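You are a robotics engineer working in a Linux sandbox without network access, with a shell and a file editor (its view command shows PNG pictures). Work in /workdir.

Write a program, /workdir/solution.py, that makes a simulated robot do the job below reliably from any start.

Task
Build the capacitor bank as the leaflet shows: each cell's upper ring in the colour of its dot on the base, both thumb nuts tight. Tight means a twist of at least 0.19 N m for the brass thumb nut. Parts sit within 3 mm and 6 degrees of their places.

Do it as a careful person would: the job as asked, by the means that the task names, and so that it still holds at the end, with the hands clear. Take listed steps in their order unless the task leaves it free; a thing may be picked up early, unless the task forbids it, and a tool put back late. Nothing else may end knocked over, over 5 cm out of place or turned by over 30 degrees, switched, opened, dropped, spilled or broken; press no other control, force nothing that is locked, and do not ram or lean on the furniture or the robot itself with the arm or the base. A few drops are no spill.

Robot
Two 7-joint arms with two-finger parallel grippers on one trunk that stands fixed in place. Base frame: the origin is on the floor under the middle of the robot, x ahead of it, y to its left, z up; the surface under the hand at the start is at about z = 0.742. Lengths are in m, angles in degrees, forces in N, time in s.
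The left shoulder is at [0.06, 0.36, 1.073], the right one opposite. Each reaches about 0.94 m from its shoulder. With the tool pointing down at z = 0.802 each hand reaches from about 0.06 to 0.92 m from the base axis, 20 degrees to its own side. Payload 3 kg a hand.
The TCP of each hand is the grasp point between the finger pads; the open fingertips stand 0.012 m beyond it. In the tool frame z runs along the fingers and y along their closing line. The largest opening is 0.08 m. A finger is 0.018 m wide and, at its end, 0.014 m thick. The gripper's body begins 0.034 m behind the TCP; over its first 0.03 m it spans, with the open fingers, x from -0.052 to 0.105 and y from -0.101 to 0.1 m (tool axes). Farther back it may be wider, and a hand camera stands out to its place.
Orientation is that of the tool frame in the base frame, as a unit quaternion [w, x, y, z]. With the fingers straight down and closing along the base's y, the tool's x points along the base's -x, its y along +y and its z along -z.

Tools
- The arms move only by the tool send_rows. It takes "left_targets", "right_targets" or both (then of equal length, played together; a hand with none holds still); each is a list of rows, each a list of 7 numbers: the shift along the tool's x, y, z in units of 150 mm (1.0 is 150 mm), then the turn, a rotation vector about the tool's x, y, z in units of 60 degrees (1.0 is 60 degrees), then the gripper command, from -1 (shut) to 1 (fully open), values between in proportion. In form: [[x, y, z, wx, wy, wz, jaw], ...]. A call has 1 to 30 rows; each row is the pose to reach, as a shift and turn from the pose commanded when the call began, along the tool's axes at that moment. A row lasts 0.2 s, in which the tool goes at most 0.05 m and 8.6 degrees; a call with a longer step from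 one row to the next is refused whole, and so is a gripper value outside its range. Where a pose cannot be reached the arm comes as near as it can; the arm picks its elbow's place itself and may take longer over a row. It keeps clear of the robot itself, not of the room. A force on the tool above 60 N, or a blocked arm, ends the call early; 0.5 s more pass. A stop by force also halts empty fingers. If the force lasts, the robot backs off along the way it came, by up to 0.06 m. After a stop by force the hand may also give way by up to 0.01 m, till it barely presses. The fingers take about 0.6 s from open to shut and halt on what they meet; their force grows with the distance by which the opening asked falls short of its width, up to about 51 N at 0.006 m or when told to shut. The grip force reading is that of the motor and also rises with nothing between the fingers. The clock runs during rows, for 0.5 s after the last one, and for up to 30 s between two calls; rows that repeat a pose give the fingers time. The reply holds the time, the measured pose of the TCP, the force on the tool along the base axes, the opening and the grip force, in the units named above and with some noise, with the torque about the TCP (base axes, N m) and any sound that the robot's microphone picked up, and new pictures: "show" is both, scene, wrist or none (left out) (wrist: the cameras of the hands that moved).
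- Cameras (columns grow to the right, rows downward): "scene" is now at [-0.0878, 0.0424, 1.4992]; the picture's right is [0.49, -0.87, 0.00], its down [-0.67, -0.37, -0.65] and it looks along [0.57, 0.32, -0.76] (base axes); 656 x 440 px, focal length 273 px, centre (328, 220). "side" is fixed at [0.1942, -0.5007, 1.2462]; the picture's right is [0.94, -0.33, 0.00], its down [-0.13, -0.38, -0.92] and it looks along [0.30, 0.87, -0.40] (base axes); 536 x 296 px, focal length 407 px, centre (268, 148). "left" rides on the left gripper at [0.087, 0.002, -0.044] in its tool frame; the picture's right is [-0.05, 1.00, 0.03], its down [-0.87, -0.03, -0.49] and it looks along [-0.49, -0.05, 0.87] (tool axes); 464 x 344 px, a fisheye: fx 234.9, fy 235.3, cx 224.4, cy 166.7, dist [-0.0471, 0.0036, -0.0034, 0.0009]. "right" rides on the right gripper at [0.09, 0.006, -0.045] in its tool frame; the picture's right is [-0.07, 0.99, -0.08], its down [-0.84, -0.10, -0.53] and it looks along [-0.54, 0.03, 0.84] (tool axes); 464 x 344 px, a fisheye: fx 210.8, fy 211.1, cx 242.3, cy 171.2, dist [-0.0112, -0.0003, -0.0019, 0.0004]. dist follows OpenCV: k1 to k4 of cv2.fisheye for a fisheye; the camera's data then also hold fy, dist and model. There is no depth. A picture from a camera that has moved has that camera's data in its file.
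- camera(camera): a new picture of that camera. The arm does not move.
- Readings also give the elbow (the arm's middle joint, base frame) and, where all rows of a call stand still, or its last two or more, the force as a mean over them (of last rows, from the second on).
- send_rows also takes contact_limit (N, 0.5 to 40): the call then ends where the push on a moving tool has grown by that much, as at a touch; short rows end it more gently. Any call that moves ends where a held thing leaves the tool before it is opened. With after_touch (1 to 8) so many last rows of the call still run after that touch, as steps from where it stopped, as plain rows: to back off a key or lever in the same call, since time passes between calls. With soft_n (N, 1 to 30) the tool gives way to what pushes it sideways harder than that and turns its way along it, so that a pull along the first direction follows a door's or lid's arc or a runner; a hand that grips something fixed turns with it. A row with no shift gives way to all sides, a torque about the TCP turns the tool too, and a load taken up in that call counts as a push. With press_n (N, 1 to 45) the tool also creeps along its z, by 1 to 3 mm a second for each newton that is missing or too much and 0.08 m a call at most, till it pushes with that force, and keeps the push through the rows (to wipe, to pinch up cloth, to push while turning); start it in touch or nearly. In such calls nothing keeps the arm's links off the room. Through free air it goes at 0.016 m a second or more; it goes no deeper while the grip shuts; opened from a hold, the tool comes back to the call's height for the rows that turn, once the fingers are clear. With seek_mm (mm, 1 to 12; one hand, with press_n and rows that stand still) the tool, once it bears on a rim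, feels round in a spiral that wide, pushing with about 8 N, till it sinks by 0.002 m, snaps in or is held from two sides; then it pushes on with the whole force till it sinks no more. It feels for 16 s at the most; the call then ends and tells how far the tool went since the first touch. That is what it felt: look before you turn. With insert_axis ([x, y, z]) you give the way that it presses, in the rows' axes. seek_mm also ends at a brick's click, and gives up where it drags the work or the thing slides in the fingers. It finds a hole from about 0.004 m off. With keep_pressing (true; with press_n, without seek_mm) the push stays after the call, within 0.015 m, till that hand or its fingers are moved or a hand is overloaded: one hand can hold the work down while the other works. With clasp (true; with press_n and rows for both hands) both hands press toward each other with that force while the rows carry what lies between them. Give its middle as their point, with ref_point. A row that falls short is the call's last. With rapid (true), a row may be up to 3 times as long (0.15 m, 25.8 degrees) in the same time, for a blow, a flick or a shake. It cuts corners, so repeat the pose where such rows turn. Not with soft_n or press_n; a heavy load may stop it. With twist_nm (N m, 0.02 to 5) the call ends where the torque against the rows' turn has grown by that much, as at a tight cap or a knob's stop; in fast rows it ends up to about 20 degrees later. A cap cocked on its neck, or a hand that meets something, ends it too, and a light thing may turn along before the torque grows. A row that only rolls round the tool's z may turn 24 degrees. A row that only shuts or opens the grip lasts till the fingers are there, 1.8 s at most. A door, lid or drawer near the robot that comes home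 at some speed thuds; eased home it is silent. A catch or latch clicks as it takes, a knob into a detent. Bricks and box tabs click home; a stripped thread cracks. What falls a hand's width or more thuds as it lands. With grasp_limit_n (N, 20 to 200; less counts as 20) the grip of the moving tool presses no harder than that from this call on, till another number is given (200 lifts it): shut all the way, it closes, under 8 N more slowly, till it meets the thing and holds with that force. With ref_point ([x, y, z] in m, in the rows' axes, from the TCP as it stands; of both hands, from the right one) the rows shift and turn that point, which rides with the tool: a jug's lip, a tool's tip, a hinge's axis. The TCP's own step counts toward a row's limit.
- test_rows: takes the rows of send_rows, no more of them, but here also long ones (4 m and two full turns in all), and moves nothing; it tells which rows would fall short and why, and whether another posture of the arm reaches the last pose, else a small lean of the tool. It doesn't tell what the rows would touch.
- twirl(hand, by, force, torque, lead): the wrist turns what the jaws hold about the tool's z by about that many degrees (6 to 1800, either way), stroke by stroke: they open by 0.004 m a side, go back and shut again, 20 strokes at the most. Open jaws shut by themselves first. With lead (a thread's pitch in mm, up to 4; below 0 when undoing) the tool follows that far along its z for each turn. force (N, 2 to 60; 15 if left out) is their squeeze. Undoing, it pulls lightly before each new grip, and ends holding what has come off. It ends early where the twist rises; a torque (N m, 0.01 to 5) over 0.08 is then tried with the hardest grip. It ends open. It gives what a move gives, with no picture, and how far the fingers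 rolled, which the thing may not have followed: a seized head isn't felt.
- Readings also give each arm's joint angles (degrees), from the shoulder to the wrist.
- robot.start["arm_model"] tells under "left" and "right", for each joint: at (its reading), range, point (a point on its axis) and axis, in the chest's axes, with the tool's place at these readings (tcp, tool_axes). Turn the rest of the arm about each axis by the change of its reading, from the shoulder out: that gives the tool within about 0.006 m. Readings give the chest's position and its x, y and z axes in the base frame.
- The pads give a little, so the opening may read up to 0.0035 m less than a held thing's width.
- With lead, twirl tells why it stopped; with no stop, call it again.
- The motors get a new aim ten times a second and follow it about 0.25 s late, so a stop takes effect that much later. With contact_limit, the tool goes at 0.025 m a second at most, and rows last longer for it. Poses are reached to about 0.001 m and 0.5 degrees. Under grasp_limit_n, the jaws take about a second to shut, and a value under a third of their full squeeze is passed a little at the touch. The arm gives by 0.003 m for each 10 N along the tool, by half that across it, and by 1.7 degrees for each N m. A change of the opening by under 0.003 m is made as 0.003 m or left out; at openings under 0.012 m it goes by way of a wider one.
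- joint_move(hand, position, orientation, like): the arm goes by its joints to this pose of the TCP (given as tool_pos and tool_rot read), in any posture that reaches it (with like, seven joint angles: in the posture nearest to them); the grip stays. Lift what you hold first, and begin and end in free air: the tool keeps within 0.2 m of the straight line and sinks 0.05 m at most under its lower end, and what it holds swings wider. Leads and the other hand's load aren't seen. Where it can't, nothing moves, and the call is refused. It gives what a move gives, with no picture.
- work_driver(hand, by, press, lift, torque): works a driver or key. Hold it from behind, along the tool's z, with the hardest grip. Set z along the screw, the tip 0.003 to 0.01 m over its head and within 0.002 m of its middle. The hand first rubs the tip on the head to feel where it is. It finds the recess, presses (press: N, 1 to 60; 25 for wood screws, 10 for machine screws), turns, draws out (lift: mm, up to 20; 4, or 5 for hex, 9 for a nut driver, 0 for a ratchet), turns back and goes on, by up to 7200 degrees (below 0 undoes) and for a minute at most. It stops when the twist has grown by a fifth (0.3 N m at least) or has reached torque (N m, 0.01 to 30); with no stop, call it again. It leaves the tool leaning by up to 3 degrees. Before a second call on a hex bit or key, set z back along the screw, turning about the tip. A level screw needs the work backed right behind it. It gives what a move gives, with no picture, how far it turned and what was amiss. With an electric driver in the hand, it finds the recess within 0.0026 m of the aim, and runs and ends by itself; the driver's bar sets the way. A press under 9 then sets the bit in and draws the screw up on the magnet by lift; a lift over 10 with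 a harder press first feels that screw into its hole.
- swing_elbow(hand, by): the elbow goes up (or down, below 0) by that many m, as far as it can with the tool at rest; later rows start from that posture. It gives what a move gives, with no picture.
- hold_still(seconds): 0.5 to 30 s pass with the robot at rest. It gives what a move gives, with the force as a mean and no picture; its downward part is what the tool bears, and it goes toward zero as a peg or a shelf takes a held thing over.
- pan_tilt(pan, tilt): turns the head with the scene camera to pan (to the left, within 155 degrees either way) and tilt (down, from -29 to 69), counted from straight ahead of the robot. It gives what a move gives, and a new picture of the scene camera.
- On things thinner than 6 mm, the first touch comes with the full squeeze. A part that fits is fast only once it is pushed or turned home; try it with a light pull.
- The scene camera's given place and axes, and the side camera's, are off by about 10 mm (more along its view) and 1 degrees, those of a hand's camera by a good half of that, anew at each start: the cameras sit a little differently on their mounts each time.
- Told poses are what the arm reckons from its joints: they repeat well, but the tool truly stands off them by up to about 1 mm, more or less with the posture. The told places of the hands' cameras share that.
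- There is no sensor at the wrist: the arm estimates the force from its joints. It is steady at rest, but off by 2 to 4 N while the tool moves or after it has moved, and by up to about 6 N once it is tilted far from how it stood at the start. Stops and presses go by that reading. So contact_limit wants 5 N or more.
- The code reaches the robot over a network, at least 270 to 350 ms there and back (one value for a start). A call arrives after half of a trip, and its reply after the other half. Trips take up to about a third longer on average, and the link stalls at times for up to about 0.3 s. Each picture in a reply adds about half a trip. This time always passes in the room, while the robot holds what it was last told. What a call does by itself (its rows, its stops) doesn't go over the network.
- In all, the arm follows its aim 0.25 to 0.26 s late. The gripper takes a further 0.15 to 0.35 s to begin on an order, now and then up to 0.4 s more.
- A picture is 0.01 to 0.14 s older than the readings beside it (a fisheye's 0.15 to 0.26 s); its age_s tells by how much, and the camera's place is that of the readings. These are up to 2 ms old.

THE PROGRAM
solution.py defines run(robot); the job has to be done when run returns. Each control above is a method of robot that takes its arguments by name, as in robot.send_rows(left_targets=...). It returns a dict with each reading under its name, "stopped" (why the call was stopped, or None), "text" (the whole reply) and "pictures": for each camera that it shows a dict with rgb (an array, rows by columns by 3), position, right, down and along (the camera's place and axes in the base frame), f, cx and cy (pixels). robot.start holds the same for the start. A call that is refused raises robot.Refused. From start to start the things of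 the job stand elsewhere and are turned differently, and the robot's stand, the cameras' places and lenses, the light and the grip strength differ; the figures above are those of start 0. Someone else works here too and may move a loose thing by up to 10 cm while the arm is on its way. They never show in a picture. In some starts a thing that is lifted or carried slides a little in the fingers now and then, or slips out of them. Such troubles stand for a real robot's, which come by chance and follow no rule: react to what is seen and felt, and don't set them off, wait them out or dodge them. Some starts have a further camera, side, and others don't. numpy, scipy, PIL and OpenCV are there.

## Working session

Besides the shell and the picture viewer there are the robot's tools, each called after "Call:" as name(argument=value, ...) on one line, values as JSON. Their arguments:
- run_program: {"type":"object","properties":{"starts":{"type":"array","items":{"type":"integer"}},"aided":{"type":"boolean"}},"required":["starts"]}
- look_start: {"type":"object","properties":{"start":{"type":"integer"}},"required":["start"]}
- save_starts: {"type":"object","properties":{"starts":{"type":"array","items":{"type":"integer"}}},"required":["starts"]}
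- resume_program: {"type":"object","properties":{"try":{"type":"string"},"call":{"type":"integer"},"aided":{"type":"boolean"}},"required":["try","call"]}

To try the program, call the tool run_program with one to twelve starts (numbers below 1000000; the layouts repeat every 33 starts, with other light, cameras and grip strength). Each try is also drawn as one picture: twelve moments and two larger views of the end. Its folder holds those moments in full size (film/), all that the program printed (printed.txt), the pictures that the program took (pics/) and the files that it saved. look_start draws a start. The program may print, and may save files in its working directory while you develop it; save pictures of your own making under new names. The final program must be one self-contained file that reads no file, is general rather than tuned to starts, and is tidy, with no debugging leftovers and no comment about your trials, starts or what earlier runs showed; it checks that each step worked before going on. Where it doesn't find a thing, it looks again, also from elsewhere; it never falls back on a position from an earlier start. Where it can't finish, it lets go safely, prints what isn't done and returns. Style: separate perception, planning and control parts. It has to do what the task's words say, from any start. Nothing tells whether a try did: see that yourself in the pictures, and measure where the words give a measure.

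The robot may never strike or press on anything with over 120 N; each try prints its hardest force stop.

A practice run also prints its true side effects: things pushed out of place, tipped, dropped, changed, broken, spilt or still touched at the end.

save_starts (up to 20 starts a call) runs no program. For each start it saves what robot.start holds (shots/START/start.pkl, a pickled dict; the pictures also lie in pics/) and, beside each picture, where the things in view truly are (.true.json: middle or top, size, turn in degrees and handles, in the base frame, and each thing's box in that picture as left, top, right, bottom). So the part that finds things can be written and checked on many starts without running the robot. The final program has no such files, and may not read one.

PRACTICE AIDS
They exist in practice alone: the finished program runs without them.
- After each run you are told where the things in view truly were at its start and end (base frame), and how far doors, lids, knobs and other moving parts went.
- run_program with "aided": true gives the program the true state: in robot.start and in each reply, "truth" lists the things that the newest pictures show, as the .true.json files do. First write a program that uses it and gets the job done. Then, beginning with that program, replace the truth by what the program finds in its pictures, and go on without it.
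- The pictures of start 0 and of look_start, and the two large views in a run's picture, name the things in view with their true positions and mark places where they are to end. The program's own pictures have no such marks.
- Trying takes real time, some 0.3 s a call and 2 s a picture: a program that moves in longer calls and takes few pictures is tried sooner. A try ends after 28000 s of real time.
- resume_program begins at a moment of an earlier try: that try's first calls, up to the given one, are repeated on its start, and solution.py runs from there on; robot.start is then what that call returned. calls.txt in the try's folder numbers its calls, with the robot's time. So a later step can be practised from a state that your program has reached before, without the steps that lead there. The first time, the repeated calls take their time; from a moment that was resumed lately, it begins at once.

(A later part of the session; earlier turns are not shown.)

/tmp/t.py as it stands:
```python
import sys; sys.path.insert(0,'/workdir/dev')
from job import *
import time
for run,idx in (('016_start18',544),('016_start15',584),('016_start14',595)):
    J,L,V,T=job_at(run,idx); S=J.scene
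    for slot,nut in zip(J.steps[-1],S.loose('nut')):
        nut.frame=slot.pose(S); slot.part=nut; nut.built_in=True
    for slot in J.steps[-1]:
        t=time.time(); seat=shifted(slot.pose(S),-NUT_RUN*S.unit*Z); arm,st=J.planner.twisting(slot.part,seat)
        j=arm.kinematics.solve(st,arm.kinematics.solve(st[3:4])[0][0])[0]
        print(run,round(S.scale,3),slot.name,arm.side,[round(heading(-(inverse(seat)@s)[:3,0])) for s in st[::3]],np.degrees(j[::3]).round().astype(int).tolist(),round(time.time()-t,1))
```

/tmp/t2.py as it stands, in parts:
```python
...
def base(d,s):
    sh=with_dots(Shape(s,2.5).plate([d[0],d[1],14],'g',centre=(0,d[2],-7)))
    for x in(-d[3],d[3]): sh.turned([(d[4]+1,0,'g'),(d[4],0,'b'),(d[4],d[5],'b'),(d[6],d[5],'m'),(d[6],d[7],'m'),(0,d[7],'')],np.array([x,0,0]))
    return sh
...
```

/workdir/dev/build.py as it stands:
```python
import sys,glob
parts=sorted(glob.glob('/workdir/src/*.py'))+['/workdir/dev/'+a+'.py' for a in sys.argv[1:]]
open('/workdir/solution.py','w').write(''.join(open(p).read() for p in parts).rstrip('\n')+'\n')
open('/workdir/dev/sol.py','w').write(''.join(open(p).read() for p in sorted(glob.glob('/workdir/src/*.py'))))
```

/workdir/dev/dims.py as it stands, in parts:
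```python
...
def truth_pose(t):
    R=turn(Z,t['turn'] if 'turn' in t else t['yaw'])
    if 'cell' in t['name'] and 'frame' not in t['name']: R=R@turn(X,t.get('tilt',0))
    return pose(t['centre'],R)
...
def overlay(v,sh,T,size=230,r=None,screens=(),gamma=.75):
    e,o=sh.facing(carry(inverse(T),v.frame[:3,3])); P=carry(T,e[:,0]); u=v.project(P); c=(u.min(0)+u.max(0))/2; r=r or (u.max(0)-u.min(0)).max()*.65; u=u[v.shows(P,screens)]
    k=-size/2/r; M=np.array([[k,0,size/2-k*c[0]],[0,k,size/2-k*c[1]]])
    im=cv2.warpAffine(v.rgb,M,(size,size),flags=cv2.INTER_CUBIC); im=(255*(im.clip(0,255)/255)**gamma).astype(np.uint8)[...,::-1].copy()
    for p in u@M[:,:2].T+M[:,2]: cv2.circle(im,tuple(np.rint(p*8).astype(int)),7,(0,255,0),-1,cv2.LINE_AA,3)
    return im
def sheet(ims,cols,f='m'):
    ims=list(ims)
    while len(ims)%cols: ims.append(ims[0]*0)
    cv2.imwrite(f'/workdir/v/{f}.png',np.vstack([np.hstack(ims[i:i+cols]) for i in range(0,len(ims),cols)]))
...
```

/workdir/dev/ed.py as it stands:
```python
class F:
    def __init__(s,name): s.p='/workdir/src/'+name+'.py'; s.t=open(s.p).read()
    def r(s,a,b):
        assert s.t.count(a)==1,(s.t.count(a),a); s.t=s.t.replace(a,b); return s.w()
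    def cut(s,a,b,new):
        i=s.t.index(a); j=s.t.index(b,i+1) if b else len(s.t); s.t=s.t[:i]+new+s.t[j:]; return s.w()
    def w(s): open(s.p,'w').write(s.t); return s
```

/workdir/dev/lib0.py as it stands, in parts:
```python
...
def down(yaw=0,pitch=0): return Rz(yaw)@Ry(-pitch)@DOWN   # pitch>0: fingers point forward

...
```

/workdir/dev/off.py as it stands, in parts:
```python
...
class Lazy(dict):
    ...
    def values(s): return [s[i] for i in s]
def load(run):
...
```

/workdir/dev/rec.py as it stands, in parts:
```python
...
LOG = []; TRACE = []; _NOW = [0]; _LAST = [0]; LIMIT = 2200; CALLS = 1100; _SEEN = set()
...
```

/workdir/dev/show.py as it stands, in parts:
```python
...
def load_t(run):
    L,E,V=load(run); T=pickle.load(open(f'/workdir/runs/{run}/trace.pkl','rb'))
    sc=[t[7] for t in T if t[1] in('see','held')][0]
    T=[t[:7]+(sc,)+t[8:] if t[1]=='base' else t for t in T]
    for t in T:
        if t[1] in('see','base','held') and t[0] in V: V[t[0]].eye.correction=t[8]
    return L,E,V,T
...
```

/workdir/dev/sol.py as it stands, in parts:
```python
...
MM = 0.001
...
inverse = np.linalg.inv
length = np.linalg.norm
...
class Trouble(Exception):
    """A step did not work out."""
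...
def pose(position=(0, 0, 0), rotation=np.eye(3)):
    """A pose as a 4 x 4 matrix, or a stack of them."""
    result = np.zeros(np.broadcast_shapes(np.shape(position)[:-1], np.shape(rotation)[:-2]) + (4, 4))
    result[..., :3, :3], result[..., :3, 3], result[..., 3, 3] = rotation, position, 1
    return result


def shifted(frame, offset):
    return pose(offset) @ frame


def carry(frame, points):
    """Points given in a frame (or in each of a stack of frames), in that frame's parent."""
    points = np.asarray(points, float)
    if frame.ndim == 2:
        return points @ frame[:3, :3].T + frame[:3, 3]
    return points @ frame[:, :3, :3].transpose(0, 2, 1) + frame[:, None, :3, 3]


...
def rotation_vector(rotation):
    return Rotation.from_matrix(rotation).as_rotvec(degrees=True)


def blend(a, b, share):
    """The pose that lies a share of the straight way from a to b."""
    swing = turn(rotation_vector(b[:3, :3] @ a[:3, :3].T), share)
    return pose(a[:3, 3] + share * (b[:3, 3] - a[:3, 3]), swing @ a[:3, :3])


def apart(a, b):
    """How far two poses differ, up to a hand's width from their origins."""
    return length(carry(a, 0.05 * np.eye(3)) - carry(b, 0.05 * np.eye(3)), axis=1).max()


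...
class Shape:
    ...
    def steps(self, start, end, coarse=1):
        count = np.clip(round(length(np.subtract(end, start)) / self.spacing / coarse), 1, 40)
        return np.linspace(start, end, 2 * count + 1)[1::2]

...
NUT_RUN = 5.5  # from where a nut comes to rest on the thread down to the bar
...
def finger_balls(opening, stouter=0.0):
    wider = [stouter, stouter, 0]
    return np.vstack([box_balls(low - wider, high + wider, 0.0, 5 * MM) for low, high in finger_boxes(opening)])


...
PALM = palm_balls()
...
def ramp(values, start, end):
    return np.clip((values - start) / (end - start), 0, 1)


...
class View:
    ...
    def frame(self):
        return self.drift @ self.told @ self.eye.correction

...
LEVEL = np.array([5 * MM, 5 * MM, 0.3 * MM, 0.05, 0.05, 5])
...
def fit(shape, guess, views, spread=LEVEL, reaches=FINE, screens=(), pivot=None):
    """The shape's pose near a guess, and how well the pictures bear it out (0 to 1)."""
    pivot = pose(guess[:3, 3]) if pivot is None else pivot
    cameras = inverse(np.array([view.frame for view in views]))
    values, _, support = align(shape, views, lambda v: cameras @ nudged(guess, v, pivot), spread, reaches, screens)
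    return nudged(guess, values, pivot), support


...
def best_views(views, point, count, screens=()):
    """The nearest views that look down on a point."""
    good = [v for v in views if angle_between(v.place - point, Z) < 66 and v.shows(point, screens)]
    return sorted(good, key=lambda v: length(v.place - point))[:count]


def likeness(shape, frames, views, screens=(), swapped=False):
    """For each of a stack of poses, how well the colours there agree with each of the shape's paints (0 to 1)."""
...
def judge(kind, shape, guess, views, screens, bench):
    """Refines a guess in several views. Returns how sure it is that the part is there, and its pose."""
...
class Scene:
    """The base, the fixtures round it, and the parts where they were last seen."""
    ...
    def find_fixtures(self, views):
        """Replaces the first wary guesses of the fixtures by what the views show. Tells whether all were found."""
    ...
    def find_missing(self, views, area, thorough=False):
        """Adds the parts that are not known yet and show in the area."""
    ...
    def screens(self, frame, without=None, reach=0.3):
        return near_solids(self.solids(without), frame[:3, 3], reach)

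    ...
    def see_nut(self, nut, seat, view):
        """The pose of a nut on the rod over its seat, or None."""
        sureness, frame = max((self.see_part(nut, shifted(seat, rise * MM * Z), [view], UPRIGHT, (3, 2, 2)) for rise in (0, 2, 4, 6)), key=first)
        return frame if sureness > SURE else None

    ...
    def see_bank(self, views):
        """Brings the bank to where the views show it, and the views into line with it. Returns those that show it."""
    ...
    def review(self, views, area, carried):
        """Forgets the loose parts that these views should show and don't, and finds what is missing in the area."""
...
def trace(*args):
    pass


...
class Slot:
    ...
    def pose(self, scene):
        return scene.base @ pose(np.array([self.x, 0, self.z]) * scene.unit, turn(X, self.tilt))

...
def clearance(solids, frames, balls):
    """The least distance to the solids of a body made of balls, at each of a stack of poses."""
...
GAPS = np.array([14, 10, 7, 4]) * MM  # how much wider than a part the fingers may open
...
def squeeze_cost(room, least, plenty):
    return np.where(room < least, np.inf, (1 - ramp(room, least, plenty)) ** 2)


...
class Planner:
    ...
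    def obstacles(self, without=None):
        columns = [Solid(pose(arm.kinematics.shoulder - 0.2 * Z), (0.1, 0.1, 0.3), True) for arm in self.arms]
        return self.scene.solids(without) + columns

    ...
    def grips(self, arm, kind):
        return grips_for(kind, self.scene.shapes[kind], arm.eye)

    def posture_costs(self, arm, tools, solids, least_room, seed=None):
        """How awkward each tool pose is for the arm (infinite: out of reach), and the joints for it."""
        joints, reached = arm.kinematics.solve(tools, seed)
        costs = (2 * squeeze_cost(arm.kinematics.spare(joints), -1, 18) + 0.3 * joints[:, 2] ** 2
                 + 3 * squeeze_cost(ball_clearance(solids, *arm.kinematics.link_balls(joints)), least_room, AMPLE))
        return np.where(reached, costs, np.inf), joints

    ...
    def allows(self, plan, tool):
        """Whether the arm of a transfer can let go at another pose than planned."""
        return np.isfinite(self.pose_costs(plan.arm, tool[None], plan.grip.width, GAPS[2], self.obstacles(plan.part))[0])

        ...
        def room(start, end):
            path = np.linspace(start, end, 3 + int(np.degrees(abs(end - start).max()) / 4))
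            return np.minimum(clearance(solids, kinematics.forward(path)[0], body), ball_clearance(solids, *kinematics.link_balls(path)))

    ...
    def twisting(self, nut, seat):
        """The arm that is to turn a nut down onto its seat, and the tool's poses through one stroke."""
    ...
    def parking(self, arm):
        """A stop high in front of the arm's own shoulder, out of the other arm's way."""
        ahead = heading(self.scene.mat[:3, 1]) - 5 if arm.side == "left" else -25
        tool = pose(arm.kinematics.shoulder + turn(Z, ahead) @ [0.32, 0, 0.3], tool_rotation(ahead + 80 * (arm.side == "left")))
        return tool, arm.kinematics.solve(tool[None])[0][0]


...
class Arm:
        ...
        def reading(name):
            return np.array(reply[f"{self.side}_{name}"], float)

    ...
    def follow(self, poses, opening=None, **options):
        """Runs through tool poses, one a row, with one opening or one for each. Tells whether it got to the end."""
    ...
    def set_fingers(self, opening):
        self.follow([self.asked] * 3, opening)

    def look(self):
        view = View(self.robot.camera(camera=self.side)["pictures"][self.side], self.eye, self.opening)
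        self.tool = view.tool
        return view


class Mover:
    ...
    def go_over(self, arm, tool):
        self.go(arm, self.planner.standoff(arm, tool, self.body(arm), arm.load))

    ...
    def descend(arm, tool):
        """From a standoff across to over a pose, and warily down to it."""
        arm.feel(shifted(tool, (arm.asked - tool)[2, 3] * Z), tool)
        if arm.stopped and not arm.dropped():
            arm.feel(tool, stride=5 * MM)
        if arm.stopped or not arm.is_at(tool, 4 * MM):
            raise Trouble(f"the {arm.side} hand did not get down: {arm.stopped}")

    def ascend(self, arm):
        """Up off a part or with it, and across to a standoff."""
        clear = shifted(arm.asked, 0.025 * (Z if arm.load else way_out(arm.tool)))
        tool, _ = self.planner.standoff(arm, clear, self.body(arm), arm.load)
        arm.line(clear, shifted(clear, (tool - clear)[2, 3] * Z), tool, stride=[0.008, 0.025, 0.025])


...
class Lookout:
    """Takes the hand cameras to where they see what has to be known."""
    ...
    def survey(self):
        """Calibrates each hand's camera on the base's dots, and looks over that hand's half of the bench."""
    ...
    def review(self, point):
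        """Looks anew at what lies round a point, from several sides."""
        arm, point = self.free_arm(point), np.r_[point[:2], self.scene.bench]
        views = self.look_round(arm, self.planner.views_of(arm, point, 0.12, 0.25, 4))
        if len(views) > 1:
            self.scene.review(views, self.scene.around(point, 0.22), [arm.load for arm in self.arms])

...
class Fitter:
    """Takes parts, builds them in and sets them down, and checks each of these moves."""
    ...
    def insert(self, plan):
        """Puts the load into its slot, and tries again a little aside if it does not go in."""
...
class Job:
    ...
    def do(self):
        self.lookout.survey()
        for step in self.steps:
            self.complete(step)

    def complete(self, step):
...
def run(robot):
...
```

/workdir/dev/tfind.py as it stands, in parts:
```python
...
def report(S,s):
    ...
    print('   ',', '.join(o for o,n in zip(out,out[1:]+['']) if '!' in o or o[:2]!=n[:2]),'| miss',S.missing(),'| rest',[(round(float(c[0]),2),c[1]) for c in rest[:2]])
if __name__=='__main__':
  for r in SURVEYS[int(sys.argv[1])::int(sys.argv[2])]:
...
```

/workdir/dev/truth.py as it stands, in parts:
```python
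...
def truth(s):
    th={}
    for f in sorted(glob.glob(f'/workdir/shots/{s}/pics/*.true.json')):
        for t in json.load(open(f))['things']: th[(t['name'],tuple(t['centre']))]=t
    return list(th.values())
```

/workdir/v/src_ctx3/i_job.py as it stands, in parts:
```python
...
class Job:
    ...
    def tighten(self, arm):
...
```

```bash
cd /workdir && cat > dev/nuts.py <<'E'
import pickle,sys
L=pickle.load(open(f'/workdir/runs/{sys.argv[1]}/log.pkl','rb'))
for i,(n,k,r) in enumerate(L):
    if n=='camera' and i>=int(sys.argv[2]):
        print(i,[(t['name'][:5],[round(x*1e3,1) for x in t.get('middle',t.get('centre'))],*[v for kk,v in t.items() if 'turn' in kk or 'tilt' in kk or 'yaw' in kk]) for t in r.get('truth',[]) if 'nut' in t['name'] or 'bar' in t['name']])
E
python3 - <<'E'
import pickle
L=pickle.load(open('/workdir/runs/018_start18/log.pkl','rb'))
print([t for t in L[229][2]['truth'] if 'nut' in t['name']]); print(L[198][2]['text'])
E
python3 dev/nuts.py 018_start18 50
```

```text
[{'name': 'brass thumb nut', 'centre': [0.584, -0.167, 0.849], 'size': [0.026, 0.026, 0.013], 'yaw': 67.0, 'tilt': 0, 'foot_top_z': [0.842, 0.855]}, {'name': 'brass thumb nut', 'centre': [0.669, 0.107, 0.849], 'size': [0.026, 0.026, 0.013], 'yaw': 59.0, 'tilt': 0, 'foot_top_z': [0.843, 0.856]}]
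clock: 1679.0
left_tool_pos: [0.3643, 0.2608, 1.3728]
left_tool_rot: [0.001, -0.513, 0.858, 0.0]
left_force: [1.5, -1.1, 0.0]
left_moment: [0.0, 0.22, -0.05]
left_grip_width: 0.08
left_grip_force: 0.1
left_joint angles: [15.1, -33.8, 1.7, 105.5, 0.9, 108.2, 78.7]
left_elbow: [-0.044, 0.385, 1.3822]
right_tool_pos: [0.584, -0.1667, 0.86]
right_tool_rot: [0.001, 0.91, -0.414, 0.002]
right_force: [0.5, 2.8, -0.6]
right_moment: [-0.29, 0.1, -0.52]
right_grip_width: 0.0246
right_grip_force: 45.6
right_joint angles: [8.6, 21.0, 11.4, 125.6, -7.5, 34.0, -105.6]
right_elbow: [0.2439, -0.316, 1.3389]
right joints allow a turn about the tool's z of: [270.0, -130.0]
chest position: [-0.0001, 0.0001, 1.073]
chest axes: [[1.0, 0.0, 0.0], [0.0, 1.0, 0.0], [0.0, 0.0, 1.0]]
head pan, tilt: [2.3, 49.6]
stopped in row 2 (right hand): the torque grew by the amount asked; the commanded pose is now the measured one
52 [('clamp', [627.0, -31.0, 839.0], -107.0, 0), ('brass', [584.0, -168.0, 854.0], -54.0, 0), ('brass', [668.0, 105.0, 854.0], 42.0, 0)]
54 [('clamp', [627.0, -31.0, 839.0], -107.0, 0), ('brass', [584.0, -168.0, 854.0], -54.0, 0), ('brass', [668.0, 105.0, 854.0], 42.0, 0)]
57 [('clamp', [627.0, -31.0, 839.0], -107.0, 0), ('brass', [584.0, -168.0, 854.0], -54.0, 0), ('brass', [668.0, 105.0, 854.0], 42.0, 0)]
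69 [('clamp', [627.0, -31.0, 839.0], -107.0, 0), ('brass', [584.0, -168.0, 854.0], -54.0, 0), ('brass', [668.0, 105.0, 853.0], -165.0, 0)]
81 [('clamp', [627.0, -31.0, 839.0], -107.0, 0), ('brass', [584.0, -168.0, 854.0], -54.0, 0), ('brass', [668.0, 105.0, 851.0], 67.0, 0)]
91 [('clamp', [627.0, -31.0, 839.0], -107.0, 0), ('brass', [584.0, -168.0, 854.0], -54.0, 0), ('brass', [668.0, 105.0, 851.0], 126.0, 0)]
99 [('clamp', [627.0, -31.0, 839.0], -107.0, 0), ('brass', [584.0, -168.0, 854.0], -54.0, 0), ('brass', [668.0, 105.0, 850.0], 125.0, 0)]
103 [('clamp', [627.0, -31.0, 839.0], -107.0, 0), ('brass', [584.0, -168.0, 854.0], -54.0, 0), ('brass', [668.0, 105.0, 850.0], 125.0, 0)]
105 [('clamp', [627.0, -31.0, 839.0], -107.0, 0), ('brass', [584.0, -168.0, 854.0], -54.0, 0), ('brass', [668.0, 105.0, 850.0], 125.0, 0)]
108 [('clamp', [627.0, -31.0, 839.0], -107.0, 0), ('brass', [584.0, -168.0, 854.0], -54.0, 0), ('brass', [668.0, 105.0, 850.0], 125.0, 0)]
120 [('clamp', [626.0, -31.0, 839.0], -107.0, 0), ('brass', [584.0, -168.0, 853.0], 143.0, 0), ('brass', [668.0, 106.0, 850.0], 125.0, 0)]
132 [('clamp', [627.0, -30.0, 839.0], -107.0, 0), ('brass', [584.0, -167.0, 852.0], 1.0, 0), ('brass', [668.0, 106.0, 850.0], 125.0, 0)]
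144 [('clamp', [627.0, -30.0, 839.0], -107.0, 0), ('brass', [584.0, -167.0, 850.0], 126.0, 0), ('brass', [668.0, 106.0, 850.0], 125.0, 0)]
173 [('clamp', [626.0, -30.0, 839.0], -107.0, 0), ('brass', [584.0, -167.0, 849.0], 87.0, 0), ('brass', [669.0, 107.0, 850.0], 125.0, 0)]
177 [('clamp', [626.0, -30.0, 839.0], -107.0, 0), ('brass', [584.0, -167.0, 849.0], 87.0, 0), ('brass', [669.0, 107.0, 850.0], 125.0, 0)]
179 [('clamp', [626.0, -30.0, 839.0], -107.0, 0), ('brass', [584.0, -167.0, 849.0], 87.0, 0), ('brass', [669.0, 107.0, 850.0], 125.0, 0)]
185 [('clamp', [627.0, -30.0, 839.0], -107.0, 0), ('brass', [584.0, -167.0, 849.0], 87.0, 0), ('brass', [669.0, 107.0, 850.0], 94.0, 0)]
192 [('clamp', [627.0, -30.0, 839.0], -107.0, 0), ('brass', [584.0, -167.0, 849.0], 87.0, 0), ('brass', [669.0, 107.0, 849.0], 59.0, 0)]
194 [('clamp', [627.0, -30.0, 839.0], -107.0, 0), ('brass', [584.0, -167.0, 849.0], 87.0, 0), ('brass', [669.0, 107.0, 849.0], 59.0, 0)]
200 [('clamp', [627.0, -30.0, 839.0], -107.0, 0), ('brass', [584.0, -167.0, 849.0], 87.0, 0), ('brass', [669.0, 107.0, 849.0], 59.0, 0)]
229 [('clamp', [627.0, -30.0, 839.0], -107.0, 0), ('brass', [584.0, -167.0, 849.0], 67.0, 0), ('brass', [669.0, 107.0, 849.0], 59.0, 0)]
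```

```bash
cd /workdir && export OMP_NUM_THREADS=1; python3 dev/show.py 018_start18 raw crop=130,110,350,300 k=2 c=3 57 69 81 105 144 173
```

```text
(no output)
```

View /workdir/v/m.png

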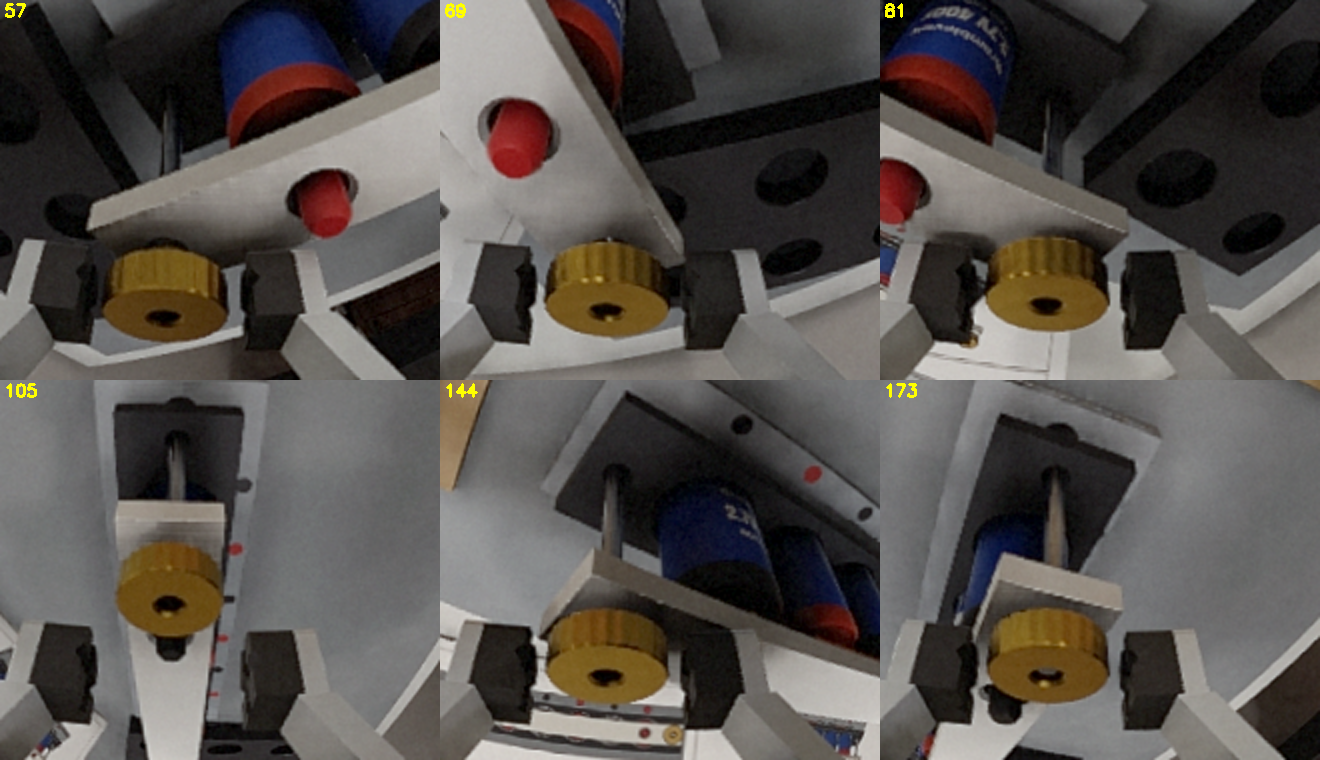

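```bash
cd /workdir
cat > /tmp/e3.py <<'E'
import sys; sys.path.insert(0,'/workdir/dev')
from ed import F
F('h_arm').r("""        self.joints, self.force = np.radians(reading("joint angles")), reading("force")
""","""        self.joints, self.force, self.twist = np.radians(reading("joint angles")), reading("force"), reading("moment")[2]
""")
F('b_shapes').r("NUT_RUN = 5.5  # from where a nut comes to rest on the thread down to the bar\n","NUT_RUN, THREAD_PITCH = 5.3, 1  # a nut's way from the start of the thread down to the bar, and its way in a turn\n")
F('f_aleaflet').r('''    def aim(self, scene):''','''    def seat(self, scene):
        """Where a nut is once it has been turned down."""
        return shifted(self.pose(scene), -NUT_RUN * scene.unit * Z)

    def aim(self, scene):''')
f=F('g_plan')
f.r('''def finger_gaps(''','''@dataclass
class Stroke:
    """How an arm turns a nut: by so many degrees, through tool poses that are given in the base's frame."""
    arm: "Arm"
    sweep: float
    tools: np.ndarray
    width: float


def finger_gaps(''')
f.cut("    def twisting(","    def parking(",'''    def stroke(self, slot):
        """The best way to turn the nut of a slot, with the fingers clear of the post and the elbow clear of the room."""
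        solids, seat, options = self.obstacles(slot.part), slot.seat(self.scene), []
        for arm, sweep in itertools.product(self.arms, (120, 90, 60)):
            grip = min(self.grips(arm, "nut"), key=lambda grip: grip.cost)
            tools = np.array([seat @ pose(rotation=turn(Z, np.arange(0, 360, 10) + yaw)) @ grip.tool
                              for yaw in np.linspace(sweep / 2, -sweep / 2, 7)])
            costs, joints = self.posture_costs(arm, tools[3], solids, 3 * MM)
            costs += 240 / sweep + 0.4 * arm.parked + self.failure_costs(tools[3])
            for row in tools:
                costs += 0.3 * self.posture_costs(arm, row, solids, 8 * MM, joints)[0]
                costs += squeeze_cost(clearance(solids, row, np.vstack([PALM, finger_balls(grip.width + GAPS[2])])), 0, 4 * MM)
            options.append((costs.min(), Stroke(arm, sweep, inverse(self.scene.base) @ tools[:, np.argmin(costs)], grip.width)))
        cost, stroke = min(options, key=first)
        if not np.isfinite(cost):
            raise Trouble(f"there is no room to turn the {slot.name}")
        return stroke

''')
f.cut("        for failed in self.failures:\n","    def allows(",'''        return costs + self.failure_costs(tools)

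    def failure_costs(self, tools):
        """Keeps plans away from the tool poses that did not work."""
        marks = PALM[::200, :3]
        return sum(4 * ramp(length(carry(tools, marks) - carry(failed, marks), axis=-1).max(1), 0.08, 0.01) for failed in self.failures)

''')
f=F('j_job')
f.r('''# ======================================================================================
# The job: the leaflet's steps''','''# ======================================================================================
# The job: tightening the nuts
# ======================================================================================

TIGHT = 0.19
TWIST_DOUBT = 0.12  # N m by which the arm's reading may be off


class Tightener:
    """Turns the thumb nuts stroke by stroke, as fingers do."""

    def __init__(self, mover):
        self.mover, self.scene = mover, mover.scene

    def reach(self, slot, stroke):
        """Brings the open fingers round the nut on its rod."""
        scene, arm, middle = self.scene, stroke.arm, stroke.tools[3]
        self.mover.go_over(arm, scene.base @ middle)
        arm.set_fingers(stroke.width + GAPS[2])
        for height in (0.025, 0):
            view = arm.look()
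            scene.see_bank([view])
            if scene.see_nut(slot.part, slot.seat(scene), view) is None:
                raise Trouble(f"the {slot.name} is not where it was")
            self.mover.descend(arm, shifted(scene.base @ middle, height * Z))

    def grip_anew(self, stroke, opening):
        """Opens, rolls back to the start of the stroke and shuts. Returns the stroke's tool poses."""
        arm, tools = stroke.arm, self.scene.base @ stroke.tools
        back = [arm.asked, *tools[np.argmin([apart(tool, arm.tool) for tool in tools])::-1], tools[0]]
        if not arm.follow([*back, tools[0]], [stroke.width + GAPS[2]] * len(back) + [opening]) or abs(arm.opening - stroke.width) > 4 * MM:
            raise Trouble("the fingers did not close on the nut")
        return tools

    def run_down(self, slot, stroke):
        """Spins the nut with a light grip to just short of the bar."""
        nut = slot.part
        while (nut.frame - slot.seat(self.scene))[2, 3] > 0.8 * MM:
            if not stroke.arm.follow(self.grip_anew(stroke, stroke.width - 4 * MM)[1:]):
                raise Trouble(f"the hand was stopped at the {slot.name}: {stroke.arm.stopped}")
            nut.frame = shifted(nut.frame, -stroke.sweep / 360 * THREAD_PITCH * MM * Z)

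    def firm_stroke(self, stroke):
        """Turns bit by bit with the whole grip till the nut resists. Returns the twist that letting go takes off."""
        arm, tools = stroke.arm, self.grip_anew(stroke, 0)
        idle = arm.twist
        for tool in [blend(*tools[:2], 0.5), *tools[1:]]:
            if not arm.follow([tool]) or arm.twist - idle > TIGHT + 2 * TWIST_DOUBT:
                break
        loaded = arm.twist
        arm.set_fingers(stroke.width + GAPS[2])
        trace("note", "firm", f"{loaded - idle:.2f} {loaded - arm.twist:.2f}", length(rotation_vector((inverse(tools[0]) @ arm.tool)[:3, :3])))
        return loaded - arm.twist

    def turn(self, slot, stroke, fully):
        self.reach(slot, stroke)
        try:
            self.run_down(slot, stroke)
            if fully and not any(self.firm_stroke(stroke) > TIGHT + TWIST_DOUBT for _ in range(1440 // stroke.sweep)):
                raise Trouble(f"the {slot.name} does not get tight")
        finally:
            stroke.arm.set_fingers(stroke.width + GAPS[2])
            self.mover.ascend(stroke.arm)


# ======================================================================================
# The job: the leaflet's steps''')
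f.r("""        self.lookout, self.fitter = Lookout(self.mover), Fitter(self.mover)
        self.plan = None  # the transfer that was last begun
""","""        self.lookout, self.fitter, self.tightener = Lookout(self.mover), Fitter(self.mover), Tightener(self.mover)
        self.plan = None  # the transfer that was last begun
        self.tight = set()
""")
f.r("""            self.complete(step)

""","""            self.complete(step)
        one, other = self.steps[-1]
        self.tighten(other, fully=False)  # one tight nut alone would lever the bar up
        for slot in (one, other, one):
            self.tighten(slot, fully=True)
            self.tight.add(slot)

""")
f.r('''    def wind_down(self):''','''    def tighten(self, slot, fully):
        self.planner.failures = []
        for _ in range(4):
            stroke = self.planner.stroke(slot)
            trace("state", self)
            print(f"{stroke.arm.side} hand: turning the {slot.name}")
            try:
                return self.tightener.turn(slot, stroke, fully)
            except Trouble as trouble:
                print(f"trouble: {trouble}")
                self.planner.failures.append(self.scene.base @ stroke.tools[3])
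                self.lookout.review(self.scene.base[:3, 3])
        raise Trouble(f"the {slot.name} could not be tightened")

    def wind_down(self):''')
f.r("""if slot.part is None]
        print(f"not done""","""if slot.part is None]
        undone += [f"tightening the {slot.name}" for slot in self.steps[-1] if slot not in self.tight]
        print(f"not done""")
E
python3 /tmp/e3.py; cat > dev/exp4.py <<'E'


_do0 = Job.do
def _do(J):
    _do0(J)
    for slot in J.steps[-1]:
        st = J.planner.stroke(slot); arm = st.arm; J.tightener.reach(slot, st); arm.look()
        tools = J.tightener.grip_anew(st, 0); ms = [arm.twist]
        for k in range(9):
            arm.follow([blend(tools[0], tools[4], (k + 1) / 9)]); ms.append(arm.twist)
        g = LOG[-1][2][arm.side + '_grip_force']
        arm.set_fingers(st.width + GAPS[2]); print(f'[{len(LOG)-1}] probe', np.array(ms), arm.twist, g); arm.look(); J.mover.ascend(arm)
Job.do = _do
E
python3 dev/build.py; sed -i 's/arm,st=J.planner.twisting(slot.part,seat)/k=J.planner.stroke(slot); arm=k.arm; st=S.base@k.tools/' /tmp/t.py; export OMP_NUM_THREADS=1; python3 /tmp/t.py | head -2; python3 -m pyflakes dev/sol.py; cat dev/mock.py
```

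```text
016_start18 1.007 left thumb nut left [60, 0, -60] [[33, 35, -11, 102, 9, 44, -30], [23, 34, 0, 102, 0, 44, -84], [13, 35, 11, 102, -9, 44, -139]] 1.9
016_start18 1.007 right thumb nut left [60, 0, -60] [[53, 50, -11, 75, 10, 56, -7], [45, 49, 0, 75, 0, 55, -62], [38, 50, 11, 75, -10, 56, -117]] 1.7
from tplan import *
import sol
rng=np.random.default_rng(int(sys.argv[3])); P=float(sys.argv[2])
class Mock:
    class Refused(Exception): pass
    def setup(s,J): s.J=J; s.A={a.side:a for a in J.arms}; s.T={a.side:a.tool for a in J.arms}; s.Q={a.side:a.joints for a in J.arms}; s.W={k:.08 for k in s.T}; s.n=0; s.t=0
    def reply(s):
        r={'stopped':None}; s.n+=1; s.t+=.9
        for k,t in s.T.items(): r.update({k+'_tool_pos':t[:3,3],k+'_tool_rot':np.roll(Rotation.from_matrix(t[:3,:3]).as_quat(),1),k+'_joint angles':np.degrees(s.Q[k]),k+'_force':[0,0,0],k+'_grip_width':s.W[k]})
        return r
    def send_rows(s,**kw):
        k='left' if 'left_targets' in kw else 'right'; rows=np.array(kw[k+'_targets']); full=np.r_[np.zeros((1,7)),rows]
        d=length(np.diff(full[:,:3],axis=0),axis=1)*.15; assert d.max()<.05 and length(np.diff(full[:,3:6],axis=0),axis=1).max()*60<8.6
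        s.t+=np.maximum(d/.025 if 'contact_limit' in kw else 0*d,.2).sum()
        s.T[k]=s.T[k]@pose(rows[-1,:3]*.15,turn(rows[-1,3:6],60)); s.Q[k]=s.A[k].kinematics.solve(s.T[k][None],s.Q[k])[0][0]; w=(rows[-1,6]+1)*.04
        s.W[k]=w if w>0 else s.J.plan.grip.width-.001 if s.W[k]>0 and rng.random()>P/8 else 0
        return s.reply()
    def joint_move(s,hand,position,like,orientation):
        s.t+=abs(s.Q[hand]-np.radians(like)).max()/.75; s.T[hand]=pose(position,Rotation.from_quat(np.roll(orientation,-1)).as_matrix()); s.Q[hand]=np.radians(like); return s.reply()
    def twirl(s,hand,**k): s.W[hand]=.035; s.T[hand]=shifted(s.T[hand],(s.J.plan.leave-s.T[hand])[2,3]*Z); return dict(s.reply(),stopped='the twist reached the torque that was asked',text='')
    def camera(s,camera):
        s.n+=1; s.t+=.4; p=dict(s.start['pictures'][camera]); c=s.T[camera]@s.A[camera].eye.told_mount; p.update(position=c[:3,3],right=c[:3,0],down=c[:3,1],along=c[:3,2]); return {'pictures':{camera:p}}
rb=Mock(); J=job_of([r for r in SURVEYS if r.endswith('start'+sys.argv[1])][0],rb); rb.setup(J); S=J.scene; ok=lambda:rng.random()>P
HOME=[(p,p.frame) for p in S.parts]
def review(v,a,c):
    for p,f in HOME:
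        if p not in S.parts: p.frame=f; S.parts.append(p)
S.see_resting=lambda p,v,h:p.frame if ok() else None; S.see_held=lambda p,h,s,v:(h if ok() else pose([.003,0,.002],turn(Y,3))@h) if ok() else None
S.see_bank=lambda v:v if ok() else []; S.see_placed=lambda p,pl,v:p.frame if ok() else None; S.review=review; J.lookout.survey=lambda:None
try: J.do()
except Trouble as t: print('GIVE UP',t)
J.wind_down(); print(rb.n,'calls',round(rb.t),'s')
python3.13: No module named pyflakes
```

```bash
cd /workdir && python3 - <<'E'
import sys; sys.path.insert(0,'/workdir/dev')
from ed import F
F('j_job').r("""        self.reach(slot, stroke)
        try:
""","""        try:
            self.reach(slot, stroke)
""")
E
python3 dev/build.py; cat dev/truth.py; cat > dev/tfind2.py <<'E'
"""tfind2.py run.. : redoes the survey's finding for full runs"""
import sys; sys.path.insert(0,'/workdir/dev')
from tfind import *
def survey_of(run):
    L,E,V=load(run); i,_,D=[t for t in pickle.load(open(f'/workdir/runs/{run}/trace.pkl','rb')) if t[1]=='state'][0]
    for e,a in zip(E.values(),D['arms']): e.correction=a[0]
    vs=[V[k] for k in V if k<=i]; sv=sum([list(g)[-5:] for _,g in itertools.groupby(vs,lambda v:v.side)],[])
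    return Scene(D['base'],D['scale']),sv,vs
if __name__=='__main__':
  for r in sys.argv[1:]:
    S,sv,_=survey_of(r); t=time.time(); ALL.clear(); ok=S.find_fixtures(sv); S.find_missing(sv,S.area)
    print(r,ok,len(sv),round(time.time()-t)); report(S,int(r.split('start')[1]))
E
export OMP_NUM_THREADS=1 OPENBLAS_NUM_THREADS=1; (timeout 570 python3 dev/tfind.py 0 1 > /tmp/r1.txt 2>&1 &  timeout 570 python3 dev/tfind2.py 016_start{14,15,16,18,19,20} > /tmp/r2.txt 2>&1; wait); cat /tmp/r1.txt /tmp/r2.txt
```

```text
import json,glob,numpy as np
def truth(s):
    th={}
    for f in sorted(glob.glob(f'/workdir/shots/{s}/pics/*.true.json')):
        for t in json.load(open(f))['things']: th[(t['name'],tuple(t['centre']))]=t
    return list(th.values())
009_start0 True 0.416 2.6 10.7
    ba 0.69 ![ 1. -2.  1.] 0, fr 0.63, ce 0.52 ![ 1. -2.  1.] 0, ce 0.51 ![ 1. -3.  1.] 0, ce 0.43 ![ 1. -2.  1.] 0, li 0.48 ![-1. -2.  2.] 0, li 0.39 ![ 0. -1.  3.] 1, li 0.39 ![-0. -1.  2.] 0, nu 0.59, bl 0.52, re 0.51 | miss [] | rest [(0.19, 'link'), (0.17, 'link')]
010_start3 True 0.460 3.2 11.6
    ba 0.68, fr 0.60, ce 0.42, li 0.46, nu 0.67, bl 0.60, re 0.59, nu 0.55 | miss [] | rest [(0.18, 'link'), (0.14, 'link')]
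010_start6 True 0.436 3.2 12.2
    ba 0.65, fr 0.54, ce 0.29, li 0.39 ![ 1. -1.  1.] 9, nu 0.66, bl 0.45, nu 0.39, re 0.28 | miss [] | rest [(0.11, 'link'), (0.07, 'nut')]
009_start7 True 0.420 3.3 13.5
    ba 0.70, fr 0.58, ce 0.37, li 0.45, nu 0.47, bl 0.42, re 0.30 | miss [] | rest [(0.19, 'link'), (0.15, 'link')]
010_start11 True 0.436 3.3 12.5
    fr 0.69, ba 0.61, ce 0.50 ![0. 0. 0.] 180, ce 0.40, li 0.41, nu 0.61, re 0.57, bl 0.37 | miss [] | rest [(0.25, 'nut'), (0.22, 'nut')]
010_start13 True 0.468 3.1 12.6
    ba 0.70, fr 0.62, ce 0.44, li 0.53, nu 0.67, re 0.52, bl 0.35 | miss [] | rest [(0.22, 'link'), (0.19, 'link')]
010_start17 True 0.404 3.2 11.6
    ba 0.73, fr 0.73, ce 0.43, li 0.40, nu 0.61, re 0.58, bl 0.44 | miss [] | rest [(0.2, 'link'), (0.16, 'link')]
010_start21 True 0.464 3.1 12.0
    ba 0.70, fr 0.61, ce 0.37, li 0.40, nu 0.57, re 0.47, nu 0.46, bl 0.38 | miss [] | rest [(0.07, 'cell'), (0.07, 'nut')]
009_start24 True 0.476 2.5 10.2
    ba 0.67, fr 0.63, ce 0.48 ![-1. -0.  1.] 177, ce 0.43 ![-1. -0.  0.] 180, li 0.47 ![0. 0. 3.] 18, li 0.45, nu 0.64, re 0.63, bl 0.56 | miss ['cell'] | rest [(0.1, 'cell'), (0.06, 'cell')]
010_start26 True 0.452 3.1 11.8
    ba 0.65, fr 0.53, ce 0.30, li 0.41, nu 0.48, bl 0.32, re 0.31 | miss [] | rest [(0.15, 'link'), (0.14, 'link')]
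009_start28 True 0.468 3.2 11.4
    ba 0.70, fr 0.68, ce 0.43, li 0.49, nu 0.62, bl 0.57, re 0.57, nu 0.52 | miss [] | rest [(0.16, 'nut'), (0.06, 'cell')]
010_start30 True 0.404 3.1 12.1
    ba 0.71, fr 0.67, ce 0.45, li 0.34, nu 0.61, re 0.60, bl 0.60 | miss [] | rest [(0.18, 'link'), (0.17, 'link')]
016_start14 True 10 15
    fr 0.68, ba 0.55, ce 0.38 ![-1. -4.  1.] 1, ce 0.30 ![-0. -5.  1.] 1, li 0.37, nu 0.64, re 0.61, nu 0.60, bl 0.45 | miss ['cell'] | rest [(0.12, 'nut'), (0.11, 'nut')]
016_start15 True 10 13
    fr 0.69, ba 0.55, ce 0.23, li 0.35, nu 0.78, bl 0.61, re 0.58 | miss ['cell'] | rest [(0.1, 'link'), (0.09, 'cell')]
016_start16 True 10 17
    fr 0.59, ba 0.56, ce 0.26, li 0.49, nu 0.63, bl 0.57, re 0.56 | miss [] | rest [(0.17, 'link'), (0.16, 'nut')]
016_start18 True 10 17
    fr 0.59, ba 0.45, ce 0.32, li 0.47, nu 0.60, re 0.58, bl 0.57 | miss [] | rest [(0.19, 'link'), (0.15, 'link')]
016_start19 True 10 16
    fr 0.70, ba 0.54, ce 0.48 ![ 0. -2.  3.] 0, ce 0.30, li 0.48, nu 0.67, bl 0.64, re 0.43 | miss [] | rest [(0.13, 'link'), (0.09, 'cell')]
016_start20 True 10 15
    ba 0.59, fr 0.47, ce 0.28, li 0.37, nu 0.61, bl 0.35, re 0.30 | miss [] | rest [(0.16, 'link'), (0.07, 'bar')]
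```

```bash
cd /workdir && cat dev/dims.py | tail -25; cat > dev/miss.py <<'E'
import sys; sys.path.insert(0,'/workdir/dev')
from tfind2 import *
ims=[]
for r in sys.argv[1:]:
    if r<'011': _,_,vs,o=survey(r); S=Scene(*o['left'][0]); sv=vs[9:13]+vs[21:]
    else: S,sv,_=survey_of(r)
    ALL.clear(); S.find_fixtures(sv); S.find_missing(sv,S.area)
    for t in truth(int(r.split('start')[1])%33):
        k=KIND[t['name']]; T=truth_pose(t)
        if min([length(t['centre'][:2]-p.frame[:2,3]) for p in S.parts if p.kind==k],default=1)>.01:
            scr=S.screens(T); near=best_views(sv,T[:3,3],5,scr); sh=S.shapes[k]
            su,f=judge(k,sh,T,near,scr,S.bench)
            print(r,k,carry(inverse(S.mat),T[:3,3]),t['tilt'],'views',len(near),'judge',round(su,2),'sup',[round(fit(sh,f,[v],LEVEL,(2,2),scr)[1],2) for v in near],round(fit(sh,f,near,LEVEL,(2,2),scr)[1],2),'like',likeness(sh,f[None],near,scr),[(round(c[0],2),((c[2]-T)[:3,3]*1e3).round()) for c in ALL if c[1]==k and length((c[2]-T)[:3,3])<.04])
            ims+=([overlay(v,sh,f,200) for v in near]+[np.zeros((200,200,3),np.uint8)]*5)[:5]
sheet(ims,5)
E
export OMP_NUM_THREADS=1 OPENBLAS_NUM_THREADS=1; python3 dev/miss.py 009_start24 016_start14 016_start15
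```

```text
                if not m: continue
                f=lambda T,P:(v.project(carry(T,P))*m.across).sum(1)-m.found
                i=tree.query(m.points)[1]; r0=f(T,m.points)
                J.append(np.stack([(f(T,m.points+1e-2*p[i])-r0)*100 for p in dP]+[(f(nudged(T,e*1e-3,pose(T[:3,3])),m.points)-r0)*1e3 for e in np.diag(spread)],1)); r.append(r0); w.append(m.trust/(1+(r0/.7)**2)**1.5)
            if not J: continue
            J,r,w=np.vstack(J),np.concatenate(r),np.concatenate(w); A=(J.T*w)@J; b=(J.T*w)@r; n=len(d); A[n:,n:]+=np.eye(6)
            S=A[:n,n:]@inverse(A[n:,n:]); H+=A[:n,:n]-S@A[n:,:n]; g+=b[:n]-S@b[n:]
        d=d-1.3*np.linalg.solve(H,g)
    print(d.round(2),'+-',np.sqrt(np.diag(inverse(H))).round(2),'support',np.percentile(sup,[0,20,50,100]).round(2))
    return d,cases
def overlay(v,sh,T,size=230,r=None,screens=(),gamma=.75):
    e,o=sh.facing(carry(inverse(T),v.frame[:3,3])); P=carry(T,e[:,0]); u=v.project(P); c=(u.min(0)+u.max(0))/2; r=r or (u.max(0)-u.min(0)).max()*.65; u=u[v.shows(P,screens)]
    k=-size/2/r; M=np.array([[k,0,size/2-k*c[0]],[0,k,size/2-k*c[1]]])
    im=cv2.warpAffine(v.rgb,M,(size,size),flags=cv2.INTER_CUBIC); im=(255*(im.clip(0,255)/255)**gamma).astype(np.uint8)[...,::-1].copy()
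    for p in u@M[:,:2].T+M[:,2]: cv2.circle(im,tuple(np.rint(p*8).astype(int)),7,(0,255,0),-1,cv2.LINE_AA,3)
    return im
def sheet(ims,cols,f='m'):
    ims=list(ims)
    while len(ims)%cols: ims.append(ims[0]*0)
    cv2.imwrite(f'/workdir/v/{f}.png',np.vstack([np.hstack(ims[i:i+cols]) for i in range(0,len(ims),cols)]))
def nearest(vs,p,n,maxang=62):
    c=[v for v in vs if v.shows(p) and angle_between(v.frame[:3,3]-p,Z)<maxang]; c.sort(key=lambda v:length(v.frame[:3,3]-p)); return c[:n]
class Fixed(Shape):
    def steps(self,start,end,coarse=1):
        count=max(1,round(round(length(np.subtract(end,start)),2)/self.spacing/coarse+.0137)); return np.linspace(start,end,2*count+1)[1::2]
009_start24 cell [-0.2488 -0.0584  0.0453] 180 views 4 judge 0.43 sup [np.float64(0.8), np.float64(0.72), np.float64(0.76), np.float64(0.72)] 0.74 like [0.6075] [(np.float64(0.06), array([-17.,  -7., -12.])), (np.float64(0.05), array([-28.,   6.,  14.]))]
016_start14 cell [-0.2704 -0.0537  0.0403] 180 views 1 judge 0.43 sup [np.float64(0.71)] 0.71 like [0.699] [(np.float64(0.05), array([-2.,  9., -9.]))]
016_start14 cell [-0.3715 -0.1201  0.0153] 90 views 1 judge 0.39 sup [np.float64(0.7)] 0.7 like [0.6229] []
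016_start15 cell [-0.3024  0.0156  0.0467] 180 views 1 judge 0.44 sup [np.float64(0.71)] 0.71 like [0.7291] [(np.float64(0.03), array([ -0., -20., -28.]))]Traceback (most recent call last):
    m, n = a.shape[-2:]
    ^^^^
ValueError: not enough values to unpack (expected 2, got 1)

During handling of the above exception, another exception occurred:

Traceback (most recent call last):
  File "/workdir/dev/miss.py", line 12, in <module>
    su,f=judge(k,sh,T,near,scr,S.bench)
         ~~~~~^^^^^^^^^^^^^^^^^^^^^^^^^
  File "/workdir/dev/sol.py", line 866, in judge
    frame, _ = fit(shape, guess, views, LEVEL * [1, 1, 8, 1, 1, 1], (6, 4, 3, 2) if kind == "cell" else (3, 2), screens)
               ~~~^^^^^^^^^^^^^^^^^^^^^^^^^^^^^^^^^^^^^^^^^^^^^^^^^^^^^^^^^^^^^^^^^^^^^^^^^^^^^^^^^^^^^^^^^^^^^^^^^^^^^^
  File "/workdir/dev/sol.py", line 613, in fit
    cameras = inverse(np.array([view.frame for view in views]))
numpy.linalg.LinAlgError: 1-dimensional array given. Array must be at least two-dimensional
```

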